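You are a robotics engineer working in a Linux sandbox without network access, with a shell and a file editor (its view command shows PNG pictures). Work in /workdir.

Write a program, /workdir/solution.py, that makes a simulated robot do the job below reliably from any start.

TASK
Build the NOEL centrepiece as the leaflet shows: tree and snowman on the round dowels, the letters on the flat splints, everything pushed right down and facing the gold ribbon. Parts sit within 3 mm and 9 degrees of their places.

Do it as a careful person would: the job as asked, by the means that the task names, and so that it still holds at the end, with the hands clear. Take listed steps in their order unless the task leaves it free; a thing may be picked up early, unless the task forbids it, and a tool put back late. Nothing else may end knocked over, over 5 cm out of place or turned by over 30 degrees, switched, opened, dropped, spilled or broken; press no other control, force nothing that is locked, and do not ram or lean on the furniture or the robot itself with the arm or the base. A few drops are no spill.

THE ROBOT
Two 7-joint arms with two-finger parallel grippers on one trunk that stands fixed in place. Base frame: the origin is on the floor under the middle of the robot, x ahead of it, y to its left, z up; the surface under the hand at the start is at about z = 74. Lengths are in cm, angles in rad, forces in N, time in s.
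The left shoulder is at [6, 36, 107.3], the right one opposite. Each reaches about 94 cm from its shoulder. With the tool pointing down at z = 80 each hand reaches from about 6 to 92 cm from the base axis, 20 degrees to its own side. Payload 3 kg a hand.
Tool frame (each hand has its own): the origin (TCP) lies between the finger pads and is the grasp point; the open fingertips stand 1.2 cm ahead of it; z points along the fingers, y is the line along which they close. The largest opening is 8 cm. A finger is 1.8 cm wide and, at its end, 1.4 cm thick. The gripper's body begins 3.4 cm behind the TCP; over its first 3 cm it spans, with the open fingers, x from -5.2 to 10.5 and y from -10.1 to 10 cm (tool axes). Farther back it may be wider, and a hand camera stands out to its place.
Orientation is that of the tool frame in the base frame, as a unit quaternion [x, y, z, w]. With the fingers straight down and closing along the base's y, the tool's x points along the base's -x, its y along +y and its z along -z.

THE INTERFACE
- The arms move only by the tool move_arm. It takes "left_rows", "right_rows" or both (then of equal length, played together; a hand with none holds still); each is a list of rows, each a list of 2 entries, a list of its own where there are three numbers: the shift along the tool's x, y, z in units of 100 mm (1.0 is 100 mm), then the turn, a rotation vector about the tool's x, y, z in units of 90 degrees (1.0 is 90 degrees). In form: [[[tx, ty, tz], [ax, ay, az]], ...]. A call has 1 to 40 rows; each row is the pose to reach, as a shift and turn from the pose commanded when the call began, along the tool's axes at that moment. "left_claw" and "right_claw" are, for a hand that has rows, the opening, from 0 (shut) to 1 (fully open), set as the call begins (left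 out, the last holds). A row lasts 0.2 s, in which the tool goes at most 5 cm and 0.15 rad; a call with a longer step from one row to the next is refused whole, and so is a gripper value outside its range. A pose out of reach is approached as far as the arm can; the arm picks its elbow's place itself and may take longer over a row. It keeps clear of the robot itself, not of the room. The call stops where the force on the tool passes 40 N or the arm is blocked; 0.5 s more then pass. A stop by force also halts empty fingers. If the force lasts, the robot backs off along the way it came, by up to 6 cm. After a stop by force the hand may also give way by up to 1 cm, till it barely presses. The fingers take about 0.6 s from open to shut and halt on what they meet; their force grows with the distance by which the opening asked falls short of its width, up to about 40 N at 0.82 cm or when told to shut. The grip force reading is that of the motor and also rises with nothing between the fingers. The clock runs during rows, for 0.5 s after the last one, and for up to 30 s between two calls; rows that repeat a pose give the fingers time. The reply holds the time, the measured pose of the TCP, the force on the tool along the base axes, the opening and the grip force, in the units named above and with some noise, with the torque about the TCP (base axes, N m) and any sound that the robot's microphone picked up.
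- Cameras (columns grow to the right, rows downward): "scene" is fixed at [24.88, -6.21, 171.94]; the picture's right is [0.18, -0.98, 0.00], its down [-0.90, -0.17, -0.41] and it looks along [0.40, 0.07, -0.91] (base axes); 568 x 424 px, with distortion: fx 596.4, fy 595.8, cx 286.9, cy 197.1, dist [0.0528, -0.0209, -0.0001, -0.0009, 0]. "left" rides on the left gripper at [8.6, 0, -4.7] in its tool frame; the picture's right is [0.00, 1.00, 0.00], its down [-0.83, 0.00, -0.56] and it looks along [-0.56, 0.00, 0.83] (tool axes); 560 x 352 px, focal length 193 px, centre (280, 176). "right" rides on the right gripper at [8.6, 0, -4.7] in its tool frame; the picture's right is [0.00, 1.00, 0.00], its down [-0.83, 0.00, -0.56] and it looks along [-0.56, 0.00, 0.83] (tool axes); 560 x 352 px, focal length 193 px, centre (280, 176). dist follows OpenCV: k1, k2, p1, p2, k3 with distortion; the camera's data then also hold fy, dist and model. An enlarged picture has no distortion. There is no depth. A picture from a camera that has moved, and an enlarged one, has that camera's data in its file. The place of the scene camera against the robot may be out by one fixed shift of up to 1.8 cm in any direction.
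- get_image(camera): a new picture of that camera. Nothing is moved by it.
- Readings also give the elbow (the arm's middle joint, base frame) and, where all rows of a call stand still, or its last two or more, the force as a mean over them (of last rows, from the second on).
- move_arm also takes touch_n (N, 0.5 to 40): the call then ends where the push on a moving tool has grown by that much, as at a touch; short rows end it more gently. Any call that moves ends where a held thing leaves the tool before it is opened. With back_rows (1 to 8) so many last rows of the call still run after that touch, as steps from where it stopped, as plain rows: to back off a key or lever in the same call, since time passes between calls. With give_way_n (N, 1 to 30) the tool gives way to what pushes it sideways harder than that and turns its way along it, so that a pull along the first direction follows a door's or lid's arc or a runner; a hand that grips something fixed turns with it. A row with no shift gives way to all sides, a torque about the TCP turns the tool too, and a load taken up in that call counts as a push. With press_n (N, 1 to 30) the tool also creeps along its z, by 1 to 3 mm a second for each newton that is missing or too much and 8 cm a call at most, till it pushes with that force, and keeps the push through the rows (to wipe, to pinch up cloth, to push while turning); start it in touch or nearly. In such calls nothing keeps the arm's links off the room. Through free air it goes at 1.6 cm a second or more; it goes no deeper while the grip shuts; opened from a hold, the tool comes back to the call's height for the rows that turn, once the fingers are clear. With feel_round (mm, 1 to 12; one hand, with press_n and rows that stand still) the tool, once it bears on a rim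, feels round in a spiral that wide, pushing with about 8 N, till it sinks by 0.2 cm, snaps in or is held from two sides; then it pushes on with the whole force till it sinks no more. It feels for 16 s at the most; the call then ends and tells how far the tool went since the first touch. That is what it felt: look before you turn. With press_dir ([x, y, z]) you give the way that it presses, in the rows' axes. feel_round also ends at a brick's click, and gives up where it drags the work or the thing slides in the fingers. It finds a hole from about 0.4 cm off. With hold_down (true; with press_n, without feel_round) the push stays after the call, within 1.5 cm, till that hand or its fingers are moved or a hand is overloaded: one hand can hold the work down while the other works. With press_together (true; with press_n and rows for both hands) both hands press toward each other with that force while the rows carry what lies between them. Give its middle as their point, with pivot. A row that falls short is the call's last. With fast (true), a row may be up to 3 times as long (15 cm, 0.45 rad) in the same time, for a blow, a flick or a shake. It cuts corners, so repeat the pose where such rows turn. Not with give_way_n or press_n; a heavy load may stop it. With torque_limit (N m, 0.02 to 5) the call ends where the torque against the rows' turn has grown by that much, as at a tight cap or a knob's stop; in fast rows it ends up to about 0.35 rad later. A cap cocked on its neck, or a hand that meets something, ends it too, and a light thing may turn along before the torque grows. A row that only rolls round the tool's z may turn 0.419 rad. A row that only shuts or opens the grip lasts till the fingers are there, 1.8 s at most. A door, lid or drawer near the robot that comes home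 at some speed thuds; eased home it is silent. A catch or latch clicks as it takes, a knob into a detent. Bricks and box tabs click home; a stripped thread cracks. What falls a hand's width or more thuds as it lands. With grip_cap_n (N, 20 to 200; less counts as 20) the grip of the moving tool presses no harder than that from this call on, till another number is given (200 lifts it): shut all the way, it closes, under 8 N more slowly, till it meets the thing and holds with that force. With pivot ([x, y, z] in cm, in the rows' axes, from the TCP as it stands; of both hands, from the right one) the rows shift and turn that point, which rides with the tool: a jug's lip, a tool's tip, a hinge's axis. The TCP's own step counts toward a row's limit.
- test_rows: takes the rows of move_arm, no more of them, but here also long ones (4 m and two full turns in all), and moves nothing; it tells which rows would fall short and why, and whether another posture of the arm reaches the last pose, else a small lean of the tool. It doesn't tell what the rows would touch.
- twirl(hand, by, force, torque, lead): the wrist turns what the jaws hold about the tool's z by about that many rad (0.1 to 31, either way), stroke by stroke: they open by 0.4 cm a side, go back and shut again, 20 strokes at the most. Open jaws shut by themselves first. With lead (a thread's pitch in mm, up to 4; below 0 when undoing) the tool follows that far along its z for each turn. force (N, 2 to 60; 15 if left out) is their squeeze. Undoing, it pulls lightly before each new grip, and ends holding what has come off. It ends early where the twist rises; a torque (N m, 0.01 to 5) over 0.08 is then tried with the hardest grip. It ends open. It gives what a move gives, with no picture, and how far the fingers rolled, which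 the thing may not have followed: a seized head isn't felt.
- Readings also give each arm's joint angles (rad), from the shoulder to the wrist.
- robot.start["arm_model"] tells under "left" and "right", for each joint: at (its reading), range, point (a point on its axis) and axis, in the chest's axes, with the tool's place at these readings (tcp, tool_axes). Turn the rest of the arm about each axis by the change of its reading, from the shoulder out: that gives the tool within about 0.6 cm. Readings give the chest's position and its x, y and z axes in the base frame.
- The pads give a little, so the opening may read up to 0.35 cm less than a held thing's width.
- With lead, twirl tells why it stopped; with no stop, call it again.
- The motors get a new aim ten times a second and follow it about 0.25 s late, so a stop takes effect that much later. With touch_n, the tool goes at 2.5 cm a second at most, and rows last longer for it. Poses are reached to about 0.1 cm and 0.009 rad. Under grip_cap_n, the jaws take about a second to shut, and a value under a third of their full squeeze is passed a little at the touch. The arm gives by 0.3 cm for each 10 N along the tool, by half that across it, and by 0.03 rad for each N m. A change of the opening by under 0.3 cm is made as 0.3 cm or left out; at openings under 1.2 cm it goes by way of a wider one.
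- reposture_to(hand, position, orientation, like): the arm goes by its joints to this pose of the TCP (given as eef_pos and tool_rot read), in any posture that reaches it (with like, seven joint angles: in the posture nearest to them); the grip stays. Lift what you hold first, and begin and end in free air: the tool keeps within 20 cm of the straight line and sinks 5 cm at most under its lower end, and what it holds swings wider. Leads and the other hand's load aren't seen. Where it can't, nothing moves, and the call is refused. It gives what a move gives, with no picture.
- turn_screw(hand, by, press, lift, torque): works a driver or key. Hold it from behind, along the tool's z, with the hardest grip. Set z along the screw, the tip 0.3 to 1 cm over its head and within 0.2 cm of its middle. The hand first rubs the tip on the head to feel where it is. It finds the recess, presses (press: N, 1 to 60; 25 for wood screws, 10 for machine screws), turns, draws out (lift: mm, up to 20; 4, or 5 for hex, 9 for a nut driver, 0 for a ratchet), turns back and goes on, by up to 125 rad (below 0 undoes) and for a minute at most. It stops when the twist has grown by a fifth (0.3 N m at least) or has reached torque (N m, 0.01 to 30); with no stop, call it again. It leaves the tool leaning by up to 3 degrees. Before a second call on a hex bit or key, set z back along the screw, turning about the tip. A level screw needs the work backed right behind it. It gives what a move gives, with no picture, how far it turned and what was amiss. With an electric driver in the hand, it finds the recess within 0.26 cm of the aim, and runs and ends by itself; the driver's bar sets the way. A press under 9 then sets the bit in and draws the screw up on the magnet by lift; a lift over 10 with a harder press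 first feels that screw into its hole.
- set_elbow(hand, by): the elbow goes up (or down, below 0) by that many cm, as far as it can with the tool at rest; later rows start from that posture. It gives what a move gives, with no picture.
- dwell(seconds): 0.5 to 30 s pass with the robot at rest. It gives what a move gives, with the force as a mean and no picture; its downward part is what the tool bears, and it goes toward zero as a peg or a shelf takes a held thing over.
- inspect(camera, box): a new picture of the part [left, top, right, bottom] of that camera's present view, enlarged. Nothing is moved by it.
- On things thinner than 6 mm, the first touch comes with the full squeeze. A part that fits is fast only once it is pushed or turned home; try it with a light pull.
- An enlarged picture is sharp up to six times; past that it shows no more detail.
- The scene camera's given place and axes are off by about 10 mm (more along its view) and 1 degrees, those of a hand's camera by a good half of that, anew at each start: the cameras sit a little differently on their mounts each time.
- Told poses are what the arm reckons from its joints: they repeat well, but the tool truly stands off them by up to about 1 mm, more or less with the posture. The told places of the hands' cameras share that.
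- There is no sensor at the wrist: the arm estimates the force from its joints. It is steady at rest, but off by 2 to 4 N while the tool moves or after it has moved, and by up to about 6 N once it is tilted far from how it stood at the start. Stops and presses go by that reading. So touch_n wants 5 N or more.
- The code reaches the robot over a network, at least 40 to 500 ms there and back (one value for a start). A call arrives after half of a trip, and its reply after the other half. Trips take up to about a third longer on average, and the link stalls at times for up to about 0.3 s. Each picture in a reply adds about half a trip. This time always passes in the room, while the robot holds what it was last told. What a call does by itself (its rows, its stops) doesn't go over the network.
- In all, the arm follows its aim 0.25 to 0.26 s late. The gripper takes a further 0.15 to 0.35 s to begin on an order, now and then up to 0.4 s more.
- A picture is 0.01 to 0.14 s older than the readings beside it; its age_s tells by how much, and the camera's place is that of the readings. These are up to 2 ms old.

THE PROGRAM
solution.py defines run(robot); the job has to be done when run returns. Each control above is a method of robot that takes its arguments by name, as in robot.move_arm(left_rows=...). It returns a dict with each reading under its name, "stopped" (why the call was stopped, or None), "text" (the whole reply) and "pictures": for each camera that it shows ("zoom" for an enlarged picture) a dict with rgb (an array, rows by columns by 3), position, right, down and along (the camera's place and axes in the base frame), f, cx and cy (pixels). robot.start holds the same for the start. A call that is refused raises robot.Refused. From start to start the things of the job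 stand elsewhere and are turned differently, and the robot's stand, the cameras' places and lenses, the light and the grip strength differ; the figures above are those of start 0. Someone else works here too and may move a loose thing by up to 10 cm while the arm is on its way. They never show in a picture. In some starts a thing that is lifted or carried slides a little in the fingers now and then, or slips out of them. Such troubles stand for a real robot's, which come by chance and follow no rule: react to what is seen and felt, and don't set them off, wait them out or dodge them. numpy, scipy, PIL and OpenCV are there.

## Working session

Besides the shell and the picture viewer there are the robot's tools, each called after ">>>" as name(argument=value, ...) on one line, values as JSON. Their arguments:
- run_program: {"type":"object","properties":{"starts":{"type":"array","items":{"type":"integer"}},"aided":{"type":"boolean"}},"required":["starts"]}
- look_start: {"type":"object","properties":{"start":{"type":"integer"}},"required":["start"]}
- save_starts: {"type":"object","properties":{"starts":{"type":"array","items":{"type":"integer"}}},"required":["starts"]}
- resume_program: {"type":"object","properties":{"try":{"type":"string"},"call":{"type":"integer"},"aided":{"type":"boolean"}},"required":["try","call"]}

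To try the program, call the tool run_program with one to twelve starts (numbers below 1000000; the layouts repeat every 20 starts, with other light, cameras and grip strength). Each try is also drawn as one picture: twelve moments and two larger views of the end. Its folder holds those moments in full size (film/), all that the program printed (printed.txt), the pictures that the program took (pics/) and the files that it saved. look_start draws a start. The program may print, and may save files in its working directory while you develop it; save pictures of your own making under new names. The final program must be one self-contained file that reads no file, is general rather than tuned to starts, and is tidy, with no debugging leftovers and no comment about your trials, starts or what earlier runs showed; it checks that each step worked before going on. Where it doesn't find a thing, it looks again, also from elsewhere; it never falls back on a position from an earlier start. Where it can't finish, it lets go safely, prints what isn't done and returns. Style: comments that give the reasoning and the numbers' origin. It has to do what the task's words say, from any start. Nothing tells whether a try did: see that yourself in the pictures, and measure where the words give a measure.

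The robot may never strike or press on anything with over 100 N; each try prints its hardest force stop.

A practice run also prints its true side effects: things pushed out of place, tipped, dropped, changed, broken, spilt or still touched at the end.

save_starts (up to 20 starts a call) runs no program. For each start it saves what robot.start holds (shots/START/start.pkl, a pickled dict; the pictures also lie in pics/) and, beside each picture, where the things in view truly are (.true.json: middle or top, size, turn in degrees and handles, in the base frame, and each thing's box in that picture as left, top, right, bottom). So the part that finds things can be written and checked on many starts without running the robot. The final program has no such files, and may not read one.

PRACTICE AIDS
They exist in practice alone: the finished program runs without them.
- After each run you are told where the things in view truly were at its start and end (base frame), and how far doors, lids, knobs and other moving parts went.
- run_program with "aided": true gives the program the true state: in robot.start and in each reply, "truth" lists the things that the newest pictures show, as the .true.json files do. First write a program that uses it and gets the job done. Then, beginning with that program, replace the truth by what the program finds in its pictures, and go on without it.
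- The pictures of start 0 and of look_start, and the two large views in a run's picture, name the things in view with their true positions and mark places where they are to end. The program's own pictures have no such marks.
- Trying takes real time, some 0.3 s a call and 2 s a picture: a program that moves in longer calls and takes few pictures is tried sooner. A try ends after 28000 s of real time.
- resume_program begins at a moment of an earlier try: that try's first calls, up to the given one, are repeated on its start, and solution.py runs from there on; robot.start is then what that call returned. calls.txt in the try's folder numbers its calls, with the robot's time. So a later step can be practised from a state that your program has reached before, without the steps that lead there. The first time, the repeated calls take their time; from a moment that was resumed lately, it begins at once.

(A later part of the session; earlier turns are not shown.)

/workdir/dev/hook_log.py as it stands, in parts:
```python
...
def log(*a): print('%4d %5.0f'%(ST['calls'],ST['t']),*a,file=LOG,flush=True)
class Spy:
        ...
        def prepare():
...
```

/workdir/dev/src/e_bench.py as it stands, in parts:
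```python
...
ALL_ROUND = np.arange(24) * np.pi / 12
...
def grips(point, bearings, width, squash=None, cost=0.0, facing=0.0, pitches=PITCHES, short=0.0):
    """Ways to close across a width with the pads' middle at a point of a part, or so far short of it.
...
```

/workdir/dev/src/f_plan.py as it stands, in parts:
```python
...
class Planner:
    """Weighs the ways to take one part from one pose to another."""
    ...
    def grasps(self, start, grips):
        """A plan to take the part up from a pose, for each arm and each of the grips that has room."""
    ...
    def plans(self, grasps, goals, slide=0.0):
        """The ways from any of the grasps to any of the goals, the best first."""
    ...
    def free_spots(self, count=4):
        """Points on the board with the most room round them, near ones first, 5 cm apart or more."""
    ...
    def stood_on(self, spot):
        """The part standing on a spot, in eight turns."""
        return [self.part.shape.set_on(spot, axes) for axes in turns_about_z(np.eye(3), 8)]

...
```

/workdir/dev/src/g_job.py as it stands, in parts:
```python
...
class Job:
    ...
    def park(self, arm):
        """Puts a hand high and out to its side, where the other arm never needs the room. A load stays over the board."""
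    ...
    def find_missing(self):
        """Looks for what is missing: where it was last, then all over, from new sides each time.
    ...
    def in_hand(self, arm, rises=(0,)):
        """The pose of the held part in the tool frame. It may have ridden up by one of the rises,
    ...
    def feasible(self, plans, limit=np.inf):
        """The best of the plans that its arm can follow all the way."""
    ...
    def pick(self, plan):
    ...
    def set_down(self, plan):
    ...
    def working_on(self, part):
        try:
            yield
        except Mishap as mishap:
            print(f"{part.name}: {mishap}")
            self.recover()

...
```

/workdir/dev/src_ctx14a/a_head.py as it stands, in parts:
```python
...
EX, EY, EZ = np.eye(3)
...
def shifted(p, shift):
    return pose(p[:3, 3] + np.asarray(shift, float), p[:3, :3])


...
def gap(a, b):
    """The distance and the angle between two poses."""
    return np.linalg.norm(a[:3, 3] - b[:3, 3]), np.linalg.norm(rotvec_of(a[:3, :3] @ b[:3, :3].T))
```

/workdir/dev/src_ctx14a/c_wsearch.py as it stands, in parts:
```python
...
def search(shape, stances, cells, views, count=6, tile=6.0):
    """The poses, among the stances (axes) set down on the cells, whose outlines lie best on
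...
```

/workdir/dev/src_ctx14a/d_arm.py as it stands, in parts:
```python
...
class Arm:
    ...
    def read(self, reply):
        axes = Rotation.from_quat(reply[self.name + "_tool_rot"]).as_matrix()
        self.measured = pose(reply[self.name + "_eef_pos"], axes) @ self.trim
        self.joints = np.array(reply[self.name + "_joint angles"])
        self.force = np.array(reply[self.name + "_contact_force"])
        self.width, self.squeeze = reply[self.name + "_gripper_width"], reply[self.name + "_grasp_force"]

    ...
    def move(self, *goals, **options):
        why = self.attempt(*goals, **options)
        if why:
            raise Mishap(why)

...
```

```bash
cd /workdir/dev; grep -n "^DOWEL\|^SPLINT\|^TIERS" -A3 src/b_yparts.py | head -24; cat > stat_sink1.py <<'E'
import glob,re,sys
import numpy as np
S={}
for d in sorted(glob.glob('/workdir/runs/0[4-9][0-9]_start*')):
    if not int(sys.argv[1])<=int(d.split('/')[-1][:3])<=int(sys.argv[2]): continue
    try: L=open(d+'/log.txt').read().split('\n')
    except: continue
    cur=None
    for k,l in enumerate(L):
        m=re.search(r'PICK the (.*?) (left|right)',l)
        if m: cur=m.group(1)
        m=re.search(r'sink ([\d.]+) (True|False) foot \[(.*)\]',l)
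        if m and m.group(1)=='0.55':
            key='splint' if 'splint' in cur else 'dowel' if 'dowel' in cur else cur
            h=re.search(r'hand w ([\d.]+)',L[k-1])
            S.setdefault(key,[]).append((float(m.group(3).split()[2]),float(h.group(1)) if h else 0))
for k,v in S.items():
    z=np.array(v); print('%-14s'%k,len(v),'w %.2f'%np.median(z[:,1]),np.histogram(z[:,0],[-9,0,.05,.1,.15,.2,.25,.3,.35,.4,.5,9])[0])
print('bins <0 .05 .1 .15 .2 .25 .3 .35 .4 .5 >')
E
python3 stat_sink1.py 48 54
cat > hook_hatgrip.py <<'E'
# ---- dev hook: how the hat sits in slight grips
def work(self):
    self.prepare()
    hat=self.bench.parts[9]
    for z,sq,pitch in ((1.4,.15,0),(1.7,.15,0),(2.0,.15,0),(1.4,.4,0),(1.7,.4,0),(2.0,.4,0),(1.7,.15,.21),(1.7,.4,.21),(1.7,.6,0)):
        with self.working_on(hat):
            self.find_missing()
            pl=Planner(self.bench,self.arms,hat)
            plan=self.feasible(pl.plans(pl.grasps(hat.pose,grips(EZ*z,ALL_ROUND,2.22,sq,pitches=[pitch])),[goal for spot in pl.free_spots() for goal in pl.stood_on(spot)]))
            self.pick(plan); arm=plan.arm; a=self.in_hand(arm); w0=(arm.width,arm.squeeze); t0=ST['t']
            here=arm.aim
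            for k in range(4): arm.move(shifted(here,(0,10,8))); arm.move(here)
            b=self.in_hand(arm)
            print('z',z,'sq',sq,'p',pitch,w0,(arm.width,arm.squeeze),'%.0fs'%(ST['t']-t0),(b-a)[:3,3].round(2),np.degrees(gap(a,b)[1]).round(1))
            self.set_down(plan)
    for arm in self.arms: self.park(arm)
Job.work=work
E
./build.sh hook_log.py hook_hatgrip.py
```

```text
48:DOWEL = Shape([("wood", lathe([(0.135, 0), (0.3, 0.35), (0.3, 10.55), (0.135, 10.9)], 16))])
49:SPLINT = Shape([("wood", np.vstack([box((-0.15, -0.4, 0.25), (0.15, 0.4, 2.95)),
50-                                    box((-0.063, -0.24, 0), (0.063, 0.24, 3.2))]))], spacing=0.1)
51:TIERS = [tier_shape(*radii) for radii in ((2.8, 1.7), (2.3, 1.2), (1.8, 0.7), (1.3, 0.6))]
52-STAR = star_shape()
53-BODY = ball_shape(2.5, 2.25, [("red", 0, elevation, 0.2) for elevation in (0.45, 0.09, -0.25)])
54-HEAD = ball_shape(1.95, 1.75, [("black", bearing, 0.29, 0.17) for bearing in (-0.38, 0.38)],
--
66:DOWEL_RACK = Shape([("wood", box((-1.3, -3.3, 0), (1.3, 3.3, 2.4)))])
67:SPLINT_RACK = Shape([("wood", box((-1.3, -5.2, 0), (1.3, 5.2, 1.4)))])
68-# The leaflet leans back on its props; its frame lies under the middle of its lower edge.
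69-LEAFLET = Shape([("cream", np.array([(x, y, z) for x, z in ((0, 0.4), (15.3, 26.9), (19.3, 0), (0.7, 0))
70-                                     for y in (-21, 21)]))], spacing=0.8)
dowel          95 w 0.53 [11 29 28 14 10  3  0  0  0  0  0]
largest tier   48 w 4.86 [ 1  1  5 26 15  0  0  0  0  0  0]
large tier     48 w 3.85 [ 1  1  1 25 18  2  0  0  0  0  0]
small tier     49 w 3.00 [ 0  0  3 26 17  2  0  1  0  0  0]
smallest tier  50 w 1.54 [ 1  1  0  1 17 23  5  0  1  1  0]
star           48 w 0.98 [11 17 17  2  1  0  0  0  0  0  0]
body           47 w 4.06 [ 4  4  7 16 12  4  0  0  0  0  0]
head           45 w 2.95 [ 0  1  4 21 15  4  0  0  0  0  0]
hat            47 w 1.37 [ 3  0  0  8 30  3  3  0  0  0  0]
splint         178 w 0.23 [44 52 37 30 12  1  2  0  0  0  0]
N              41 w 2.00 [21 16  2  0  0  0  1  0  0  1  0]
L              39 w 1.48 [ 8 13  9  7  2  0  0  0  0  0  0]
O              42 w 2.00 [13  8  9  5  2  4  0  0  0  1  0]
E              39 w 1.94 [16  8  8  2  5  0  0  0  0  0  0]
bins <0 .05 .1 .15 .2 .25 .3 .35 .4 .5 >
```

>>> run_program(starts=[91,93,96])

```text
start 91: the program ran to its end; ended at 629 s after 510 calls; force stops 0; side effects: none; picture: runs/056_start91/film.png
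truly, at the start (base frame, cm): round bamboo dowel middle [59.1, 28.9, 80.4], turned -90.0 degrees; round bamboo dowel middle [59.3, 25.1, 80.4], turned -90.0 degrees; flat bamboo splint middle [39.3, 31.8, 76.5], turned -90.0 degrees; flat bamboo splint middle [39.3, 29.2, 76.5], turned -90.0 degrees; flat bamboo splint middle [39.3, 26.6, 76.5], turned -90.0 degrees; flat bamboo splint middle [39.3, 24.0, 76.5], turned -90.0 degrees; largest green tree tier middle [50.8, 19.0, 75.9], turned -90.0 degrees; large green tree tier middle [34.9, 16.2, 75.9], turned 63.0 degrees; small green tree tier middle [62.8, 33.5, 75.9], turned -44.0 degrees; smallest green tree tier middle [47.0, 24.6, 75.9], turned 89.0 degrees; gold tree star middle [59.2, 17.0, 77.1], turned -90.0 degrees; snowman body middle [57.9, -12.0, 77.1], turned 65.0 degrees; snowman head middle [59.4, -25.1, 76.6], turned -146.0 degrees; black snowman hat middle [60.7, -31.1, 75.9], turned -89.0 degrees; red letter n middle [49.8, -29.3, 78.0], turned -90.0 degrees; red letter o middle [45.2, -21.0, 78.0], turned -26.0 degrees
truly, at the end (base frame, cm): round bamboo dowel middle [59.1, 28.9, 80.4], turned -90.0 degrees; round bamboo dowel middle [59.3, 25.1, 80.4], turned -90.0 degrees; flat bamboo splint middle [39.3, 31.8, 76.5], turned -90.0 degrees; flat bamboo splint middle [39.3, 29.2, 76.5], turned -90.0 degrees; flat bamboo splint middle [39.3, 26.6, 76.5], turned -90.0 degrees; flat bamboo splint middle [39.3, 24.0, 76.5], turned -90.0 degrees; largest green tree tier middle [50.8, 19.0, 75.9], turned -90.0 degrees; large green tree tier middle [34.9, 16.2, 75.9], turned 63.0 degrees; small green tree tier middle [62.8, 33.5, 75.9], turned -44.0 degrees; smallest green tree tier middle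 [47.0, 24.6, 75.9], turned 89.0 degrees; gold tree star middle [59.2, 17.0, 77.1], turned -90.0 degrees; snowman body middle [57.9, -12.0, 77.1], turned 65.0 degrees; snowman head middle [59.4, -25.1, 76.6], turned -146.0 degrees; black snowman hat middle [37.9, -23.0, 75.9], turned -58.0 degrees; red letter n middle [49.8, -29.3, 78.0], turned -90.0 degrees; red letter o middle [45.2, -21.0, 78.0], turned -26.0 degrees
z 1.4 sq 0.15 p 0 (2.06, 1.8) (2.06, 1.7) 14s [-0.  0.  0.] 0.2
z 1.7 sq 0.15 p 0 (2.12, 1.4) (2.12, 0.8) 14s [ 0.01  0.   -0.01] 0.3
z 2.0 sq 0.15 p 0 (2.12, 0.8) (2.12, 0.9) 16s [-0.02  0.    0.01] 0.3
z 1.4 sq 0.4 p 0 (1.88, 3.2) (1.88, 3.2) 14s [ 0.02 -0.   -0.01] 0.5
z 1.7 sq 0.4 p 0 (1.86, 3.7) (1.86, 3.6) 14s [ 0.  0. -0.] 0.1
z 2.0 sq 0.4 p 0 (1.91, 2.9) (1.91, 3.2) 14s [ 0.  0. -0.] 0.2
z 1.7 sq 0.15 p 0.21 (2.12, 0.8) (2.12, 0.8) 14s [-0. -0.  0.] 0.1
the hat: it is not in the hand
z 1.7 sq 0.4 p 0.21 (1.88, 2.7) (1.88, 3.2) 14s [-0.  0.  0.] 0.1
z 1.7 sq 0.6 p 0 (1.88, 2.9) (1.88, 2.9) 14s [-0.04  0.    0.  ] 0.2

start 93: the program ran to its end; ended at 660 s after 524 calls; force stops 1, the hardest at 40 N; side effects: none; picture: runs/056_start93/film.png
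truly, at the start (base frame, cm): round bamboo dowel middle [64.1, 23.9, 80.4], turned -90.0 degrees; round bamboo dowel middle [64.1, 20.0, 80.4], turned -90.0 degrees; flat bamboo splint middle [44.3, 26.8, 76.5], turned -90.0 degrees; flat bamboo splint middle [44.3, 24.2, 76.5], turned -90.0 degrees; flat bamboo splint middle [44.3, 21.6, 76.5], turned -90.0 degrees; flat bamboo splint middle [44.3, 19.0, 76.5], turned -90.0 degrees; largest green tree tier middle [55.8, 14.0, 75.9], turned -90.0 degrees; large green tree tier middle [37.5, 17.1, 75.6], turned 152.0 degrees; small green tree tier middle [49.9, 20.6, 75.9], turned -111.0 degrees; smallest green tree tier middle [60.8, -11.0, 75.9], turned 170.0 degrees; gold tree star middle [64.2, 12.0, 77.1], turned -90.0 degrees; snowman body middle [61.6, -16.9, 77.1], turned -154.0 degrees; snowman head middle [60.0, -37.6, 76.6], turned -92.0 degrees; black snowman hat middle [66.7, -36.0, 75.9], turned -94.0 degrees; red letter n middle [48.3, -40.1, 78.0], turned -42.0 degrees; red letter o middle [44.5, -29.0, 78.0], turned 23.0 degrees
truly, at the end (base frame, cm): round bamboo dowel middle [64.1, 23.9, 80.4], turned -90.0 degrees; round bamboo dowel middle [64.1, 20.0, 80.4], turned -90.0 degrees; flat bamboo splint middle [44.3, 26.8, 76.5], turned -90.0 degrees; flat bamboo splint middle [44.3, 24.2, 76.5], turned -90.0 degrees; flat bamboo splint middle [44.3, 21.6, 76.5], turned -90.0 degrees; flat bamboo splint middle [44.3, 19.0, 76.5], turned -90.0 degrees; largest green tree tier middle [55.8, 14.0, 75.9], turned -90.0 degrees; large green tree tier middle [37.5, 17.1, 75.6], turned 152.0 degrees; small green tree tier middle [49.9, 20.6, 75.9], turned -111.0 degrees; smallest green tree tier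 middle [60.8, -11.0, 75.9], turned 170.0 degrees; gold tree star middle [64.2, 12.0, 77.1], turned -90.0 degrees; snowman body middle [61.6, -16.9, 77.1], turned -154.0 degrees; snowman head middle [60.0, -37.6, 76.6], turned -92.0 degrees; black snowman hat middle [63.8, -30.9, 75.9], turned -11.0 degrees; red letter n middle [48.3, -40.1, 78.0], turned -42.0 degrees; red letter o middle [44.5, -29.0, 78.0], turned 23.0 degrees
z 1.4 sq 0.15 p 0 (2.13, 0.8) (2.13, 1.1) 15s [-0.  0.  0.] 0.2
z 1.7 sq 0.15 p 0 (2.09, 1.0) (2.09, 1.0) 14s [-0.01 -0.    0.  ] 0.1
z 2.0 sq 0.15 p 0 (2.13, 0.8) (2.13, 1.2) 14s [-0.01 -0.    0.  ] 0.2
z 1.4 sq 0.4 p 0 (1.9, 2.6) (1.9, 2.4) 14s [ 0.01  0.   -0.  ] 0.2
z 1.7 sq 0.4 p 0 (1.94, 3.4) (1.94, 2.7) 14s [ 0. -0.  0.] 0.1
z 2.0 sq 0.4 p 0 (1.71, 5.6) (1.71, 4.9) 14s [-0.01 -0.    0.01] 0.1
z 1.7 sq 0.15 p 0.21 (2.09, 1.1) (2.09, 1.2) 14s [-0.01  0.    0.  ] 0.1
z 1.7 sq 0.4 p 0.21 (1.9, 3.3) (1.9, 2.7) 14s [0. 0. 0.] 0.0
z 1.7 sq 0.6 p 0 (1.9, 2.8) (1.9, 2.8) 14s [-0.01  0.    0.01] 0.2

start 96: the program crashed; ended at 245 s after 218 calls; force stops 1, the hardest at 56 N; side effects: none; picture: runs/056_start96/film.png
truly, at the start (base frame, cm): round bamboo dowel middle [64.1, 23.9, 80.4], turned -90.0 degrees; round bamboo dowel middle [64.1, 20.0, 80.4], turned -90.0 degrees; flat bamboo splint middle [44.3, 21.6, 76.5], turned -90.0 degrees; largest green tree tier middle [53.6, 17.9, 75.9], turned -1.0 degrees; large green tree tier middle [51.4, 28.0, 75.9], turned -5.0 degrees; small green tree tier middle [59.5, 32.2, 75.9], turned 141.0 degrees; smallest green tree tier middle [47.8, 13.8, 75.9], turned -90.0 degrees; gold tree star middle [64.2, 12.0, 77.1], turned -90.0 degrees; snowman body middle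 [61.7, -15.3, 77.1], turned 67.0 degrees; snowman head middle [61.7, -38.4, 76.6], turned 112.0 degrees; black snowman hat middle [50.4, -39.8, 75.9], turned -27.0 degrees; red letter n middle [55.2, -35.2, 78.0], turned 95.0 degrees; red letter o middle [46.3, -25.3, 78.0], turned -90.0 degrees; red letter e middle [43.8, -36.7, 78.0], turned 23.0 degrees; red letter l middle [51.0, -23.1, 78.0], turned 36.0 degrees; white foam plinth middle [50.8, -5.0, 76.3], turned -90.0 degrees
truly, at the end (base frame, cm): round bamboo dowel middle [64.1, 23.9, 80.4], turned -90.0 degrees; round bamboo dowel middle [64.2, 20.0, 80.3], turned -90.0 degrees; largest green tree tier middle [53.6, 17.9, 75.9], turned -1.0 degrees; large green tree tier middle [51.4, 28.0, 75.9], turned -5.0 degrees; small green tree tier middle [59.5, 32.2, 75.9], turned 141.0 degrees; smallest green tree tier middle [47.8, 13.8, 75.9], turned -90.0 degrees; gold tree star middle [64.2, 12.0, 77.1], turned -90.0 degrees; snowman body middle [61.7, -15.3, 77.1], turned 67.0 degrees; snowman head middle [61.7, -38.4, 76.6], turned 112.0 degrees; black snowman hat middle [62.8, -20.6, 75.9], turned 59.0 degrees; red letter n middle [55.2, -35.2, 78.0], turned 95.0 degrees; red letter o middle [46.3, -25.3, 78.0], turned -90.0 degrees; red letter e middle [43.8, -36.7, 78.0], turned 23.0 degrees; red letter l middle [51.0, -23.1, 78.0], turned 36.0 degrees; centrepiece leaflet middle [81.4, -6.9, 87.3], turned -88.0 degrees; white foam plinth middle [50.8, -5.0, 76.3], turned -90.0 degrees
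z 1.4 sq 0.15 p 0 (2.11, 0.7) (2.11, 1.2) 13s [ 0.01 -0.   -0.  ] 0.3
the hat: it is not in the hand
Traceback (most recent call last):
  File "solution.py", line 2430, in run
    job.work()
    ~~~~~~~~^^
  File "solution.py", line 2443, in work
    self.pick(plan); arm=plan.arm; a=self.in_hand(arm); w0=(arm.width,arm.squeeze); t0=ST['t']
    ~~~~~~~~~^^^^^^
  File "solution.py", line 2361, in g
    try: r=f(self,*a,**k)
           ~^^^^^^^^^^^^^
  File "solution.py", line 2360, in g
    if before: before(self,*a,**k)
               ~~~~~~^^^^^^^^^^^^^
  File "solution.py", line 2382, in <lambda>
    wrapm(Job,'pick',None,lambda s,p: log('PICK',say(p),'q',p.arm.joints))
                                                 ~~~^^^
  File "solution.py", line 2373, in say
    g=p.grip.tool; y,l=yaw_and_lean(p.goal@g); y0,l0=yaw_and_lean(p.start@g)
      ^^^^^^
AttributeError: 'NoneType' object has no attribute 'grip'
```

```bash
cd /workdir/dev; for r in 056_start96 056_start93 055_start95 055_start96; do echo $r; grep -v "   test" ../runs/$r/log.txt | grep -B7 -A4 "STOP" | cut -c1-230 | grep -v "refit.*True" | grep -B5 -A4 "passed\|40 N\|exceed\|blocked\|force on the tool [^c]"; done | head -70
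```

```text
056_start96
  27    27 calib left [50.88 -5.02 77.54]
  76    76 calib right [50.78 -4.92 77.71]
 100    90 find: missing [] found  cpu 43
 103   124 PICK the hat right cost 1.53 w 2.2 open 3.6 at [0.  0.  1.4] from [ 50.3 -39.7  75.8] yaw 178 to [ 61.8 -28.   74.8] yaw 180 lean [ 0. -0.] rise 0.00 q [-0.49 -0.61 -0.02  2.27 -0.01  1.48 -0.51]
 111   136    STOP row 2 (right hand): the held thing left the tool [] [50.32, -39.81, 76.53] [0.3, -0.8, 1.0]
 115   142    STOP row 4 (right hand): the force on the tool passed its limit at 56 N (the readings are from after the stop) [] [50.36, -39.81, 76.55] [0.3, -0.5, 0.0]
 120   147    close 2.07 True 2.11 1.1
 121   147    hand w 2.11 N 1.1 rel [-0.01 -0.01  0.33] [ 0.  -1.4 -0. ] [3] sc 0.89 seen 20 n 1 z 76.82 F [0.4 0.9 2.3]
 124   150    hand w 2.11 N 0.7 rel [ 0.01 -0.    0.31] [ 0.  -1.   0.1] [4] sc 0.90 seen 20 n 1 z 79.77 F [1.  0.1 0.7]
 125   150    hand w 2.11 N 0.7 rel [ 0.   -0.01  0.32] [-0.  -1.   0.1] [5] sc 0.92 seen 20 n 1 z 79.77 F [1.  0.1 0.7]
056_start93
  27    32 calib left [50.94 -4.91 77.76]
  76    88 calib right [50.9  -5.1  77.65]
 100   106 find: missing [] found  cpu 45
 103   140 PICK the hat right cost 0.94 w 2.2 open 3.6 at [0.  0.  1.4] from [ 66.8 -36.1  75.9] yaw 26 to [ 64.  -25.   74.9] yaw 75 lean [ 0. -0.] rise 0.00 q [-0.48 -0.6  -0.03  2.27 -0.01  1.47 -0.5 ]
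 111   151    STOP row 1 (right hand): the force on the tool passed its limit at 40 N (the readings are from after the stop) [] [66.77, -36.01, 76.83] [-0.2, -1.0, 3.7]
 120   162    close 2.07 True 2.13 0.7
 121   162    hand w 2.13 N 0.7 rel [-0.17  0.02  0.18] [ 0.  -0.1 -0.2] [3] sc 0.92 seen 21 n 1 z 76.62 F [-0.2  0.4 -0.4]
 124   166    hand w 2.13 N 0.8 rel [-0.18  0.02  0.18] [-0.  -0.2 -0.2] [4] sc 0.95 seen 20 n 1 z 79.62 F [-1.   1.1 -0.7]
 125   166    hand w 2.13 N 0.8 rel [-0.18  0.02  0.18] [ 0.1 -0.2 -0.3] [5] sc 0.94 seen 21 n 1 z 79.62 F [-1.   1.1 -0.7]
055_start95
 428   616   MISHAP hand_over it is not in the hand
 428   616   MISHAP step it is not in the hand
 464   656 find: missing [] found [('the hat', [60.4, -24.2, 75.9], 0)] cpu 10
 476   688   study the hat (array([ 60.4, -24.2,  76. ]), 'up', array([0., 0., 1.]), 'yaw -135') [43] sc 0.92 seen 102 d [ 0.   -0.03  0.07] r [-0.  -0.2 -1.1] n1
 477   688 PICK the hat right cost 0.99 w 2.2 open 3.6 at [0.  0.  1.7] from [ 60.4 -24.2  76. ] yaw -30 to [ 48.4 -12.1  85.6] yaw 75 lean [ 0. -0.] rise 0.00 q [ 0.14  0.4   0.11  2.19 -0.09  0.56  1.72]
 485   700    STOP row 1 (right hand): the force on the tool passed its limit at 40 N (the readings are from after the stop) [] [60.42, -24.44, 76.97] [-1.3, -1.4, 3.9]
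 488   703    close 0.00 True 1.4 15.7
 489   703    hand w 1.4 N 15.7 rel [-0.08 -0.04  0.17] [-0.4 -0.3  0. ] [46] sc 0.89 seen 20 n 1 z 77.00 F [-1.  -1.4  4. ]
 492   707    hand w 1.4 N 15.6 rel [-0.07 -0.04  0.16] [-0.5 -0.1 -0. ] [47] sc 0.88 seen 20 n 1 z 79.91 F [-0.4 -1.2  1.9]
 501   717    sight [0.   0.07 0.11] [48] sc 0.93 seen 6 d [-0.    0.07 -0.01] r [ 0.3 -0.  -0. ] n1
055_start96
 757  1044 find: missing [] found [("the snowman's dowel", [45.3, 22.9, 76.1], 89)] cpu 31
 771  1094   study the snowman's dowel (array([45.3, 22.8, 76.1]), 'up', array([-0.,  1.,  0.]), 'yaw 90') [66] sc 0.66 seen 46 d [-0.04 -0.07 -0.05] r [ 0.6 -0.5  0.3] n1
 771  1094 DRAG the snowman's dowel [45.3  22.83 76.07]
 774  1103    untwist left [-0.12 -0.63 -0.29  2.25 -0.17  1.5  -0.34]
 779  1116    STOP row 14 (left hand): the force on the tool changed by as much as was asked [] [46.14, 22.5, 77.43] [-0.7, -1.7, 0.8]
 780  1117    STOP row 5 (left hand): the force on the tool passed its limit at 40 N (the readings are from after the stop) [] [46.33, 22.47, 77.39] [-0.9, -1.3, 1.5]
 781  1119    dragged to [46.39 22.39 80.31] F [-0.7 -0.5 -1.4]
 807  1136 find: missing [] found [("the snowman's dowel", [34.6, -34.1, 73.9], 89)] cpu 31
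 845  1206 find: missing [] found [("the snowman's dowel", [44.8, -9.8, 75.0], 89)] cpu 30
 845  1206   study the snowman's dowel (array([44.8, -9.8, 75. ]), 'up', array([-0.02, -1.  ,  0.02]), 'yaw -91') 
--
 934  1382    untwist left [-0.12 -0.64 -0.29  2.26 -0.17  1.49 -0.34]
 958  1400 find: missing [] found [("the snowman's dowel", [48.5, 33.3, 74.6], 90)] cpu 11
 958  1400   study the snowman's dowel (array([48.5, 33.3, 74.6]), 'up', array([1.  , 0.01, 0.  ]), 'yaw 0') 
 958  1400 DRAG the snowman's dowel [48.47 33.26 74.58]
 963  1425    STOP row 11 (left hand): the force on the tool changed by as much as was asked [] [48.64, 33.21, 76.14] [-0.8, -0.7, 3.1]
 964  1427    STOP row 6 (left hand): the force on the tool passed its limit at 40 N (the readings are from after the stop) [] [48.81, 33.32, 76.14] [-1.0, -0.9, 1.4]
 965  1428    dragged to [48.78 33.3  79.12] F [-0.4 -1.2  0.4]
 991  1447 find: missing [] found [("the snowman's dowel", [34.6, -26.5, 74.0], 89)] cpu 21
1029  1508 find: missing [] found [("the snowman's dowel", [34.4, -51.9, 73.9], 90)] cpu 30
1029  1508   study the snowman's dowel (array([ 34.4, -51.9,  73.9]), 'up', array([0., 1., 0.]), 'yaw 90') 
```

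```bash
cd /workdir/dev; cat > stat_force.py <<'E'
import glob,re,sys
for d in sorted(glob.glob('/workdir/runs/0[4-9][0-9]_start*')):
    if int(d.split('/')[-1][:3])<int(sys.argv[1]): continue
    try: L=[l for l in open(d+'/log.txt').read().split('\n') if '   test' not in l]
    except: continue
    cur=None
    for k,l in enumerate(L):
        m=re.search(r'(PICK|DRAG|ADJUST|PRESENT) the (.*?) (left|right|\[)',l)
        if m: cur=m.group(1)+' '+m.group(2)
        m=re.search(r'row (\d+).*limit at (\d+) N.*\] \[(.*?)\] \[',l)
        if m:
            nxt=next(x for x in L[k+1:] if 'STOP' not in x)
            print(d.split('/')[-1],cur,'row',m.group(1),m.group(2),'N z',m.group(3).split(',')[2],'| prev:',' '.join(L[k-1].split()[2:6]),'| next:',' '.join(nxt.split()[2:8]))
E
python3 stat_force.py 44
```

```text
045_start23 PRESENT O's splint row 14 49 N z  98.73 | prev: play the arm fell | next: play the arm fell short miss
046_start41 PICK hat row 2 40 N z  76.96 | prev: refit the hat True | next: close 0.00 True 1.3 21.9
046_start47 PICK smallest tier row 4 40 N z  76.48 | prev: refit the smallest tier | next: close 0.00 True 1.54 16.7
047_start42 PICK N row 1 40 N z  80.53 | prev: refit the N True | next: close 1.40 True 1.52 3.6
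047_start44 PICK O row 1 40 N z  80.58 | prev: refit the O True | next: close 1.50 True 1.71 9.4
048_start56 DRAG N's splint row 17 40 N z  78.93 | prev: refit the N's splint | next: dragged to [45.56 4.19 81.77] F
049_start64 DRAG head row 6 40 N z  79.41 | prev: refit the head True | next: dragged to [ 60.97 -14.82 82.44]
050_start68 PICK hat row 2 40 N z  76.55 | prev: refit the hat True | next: close 0.00 True 1.4 17.5
050_start72 DRAG L's splint row 14 40 N z  78.69 | prev: refit the L's splint | next: dragged to [43.28 8.9 81.53] F
051_start73 PICK body row 3 40 N z  82.4 | prev: refit the body True | next: MISHAP pick stopped in row 3
051_start73 PICK body row 3 40 N z  82.38 | prev: refit the body True | next: MISHAP pick stopped in row 3
051_start73 PICK body row 3 40 N z  82.39 | prev: refit the body True | next: MISHAP pick stopped in row 3
051_start73 PICK body row 3 40 N z  82.39 | prev: refit the body True | next: MISHAP pick stopped in row 3
051_start73 PICK body row 3 40 N z  82.39 | prev: refit the body True | next: MISHAP pick stopped in row 3
051_start73 PICK body row 3 40 N z  82.4 | prev: refit the body True | next: MISHAP pick stopped in row 3
051_start74 DRAG head row 7 40 N z  79.24 | prev: refit the head True | next: dragged to [61.36 -6.19 82.22] F
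051_start74 PICK head row 1 40 N z  77.17 | prev: refit the head True | next: close 3.05 True 3.06 5.2
051_start75 PRESENT body row 4 50 N z  82.08 | prev: PUT AWAY | next: MISHAP set_down stopped in row 4
051_start75 PRESENT body row 3 44 N z  82.08 | prev: PUT AWAY | next: MISHAP set_down stopped in row 3
051_start75 PRESENT body row 4 45 N z  81.77 | prev: PUT AWAY | next: MISHAP set_down stopped in row 4
051_start76 PICK hat row 3 40 N z  77.11 | prev: refit the hat True | next: close 0.00 True 1.35 17.9
051_start76 PICK N row 2 40 N z  80.74 | prev: refit the N True | next: close 1.85 True 1.89 2.3
052_start85 PICK N's splint row 1 40 N z  78.13 | prev: refit the N's splint | next: close 0.00 True 0.3 1.0
052_start86 PICK hat row 4 40 N z  76.54 | prev: refit the hat True | next: close 0.00 True 1.34 17.2
055_start95 PICK hat row 1 40 N z  76.97 | prev: refit the hat True | next: close 0.00 True 1.4 15.7
055_start96 DRAG snowman's dowel row 5 40 N z  77.39 | prev: STOP row 14 (left | next: dragged to [46.39 22.39 80.31] F
055_start96 DRAG snowman's dowel row 6 40 N z  76.14 | prev: STOP row 11 (left | next: dragged to [48.78 33.3 79.12] F
056_start93 PICK hat row 1 40 N z  76.83 | prev: refit the hat True | next: close 2.07 True 2.13 0.7
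056_start96 PICK hat row 4 56 N z  76.55 | prev: STOP row 2 (right | next: close 2.07 True 2.11 1.1
```

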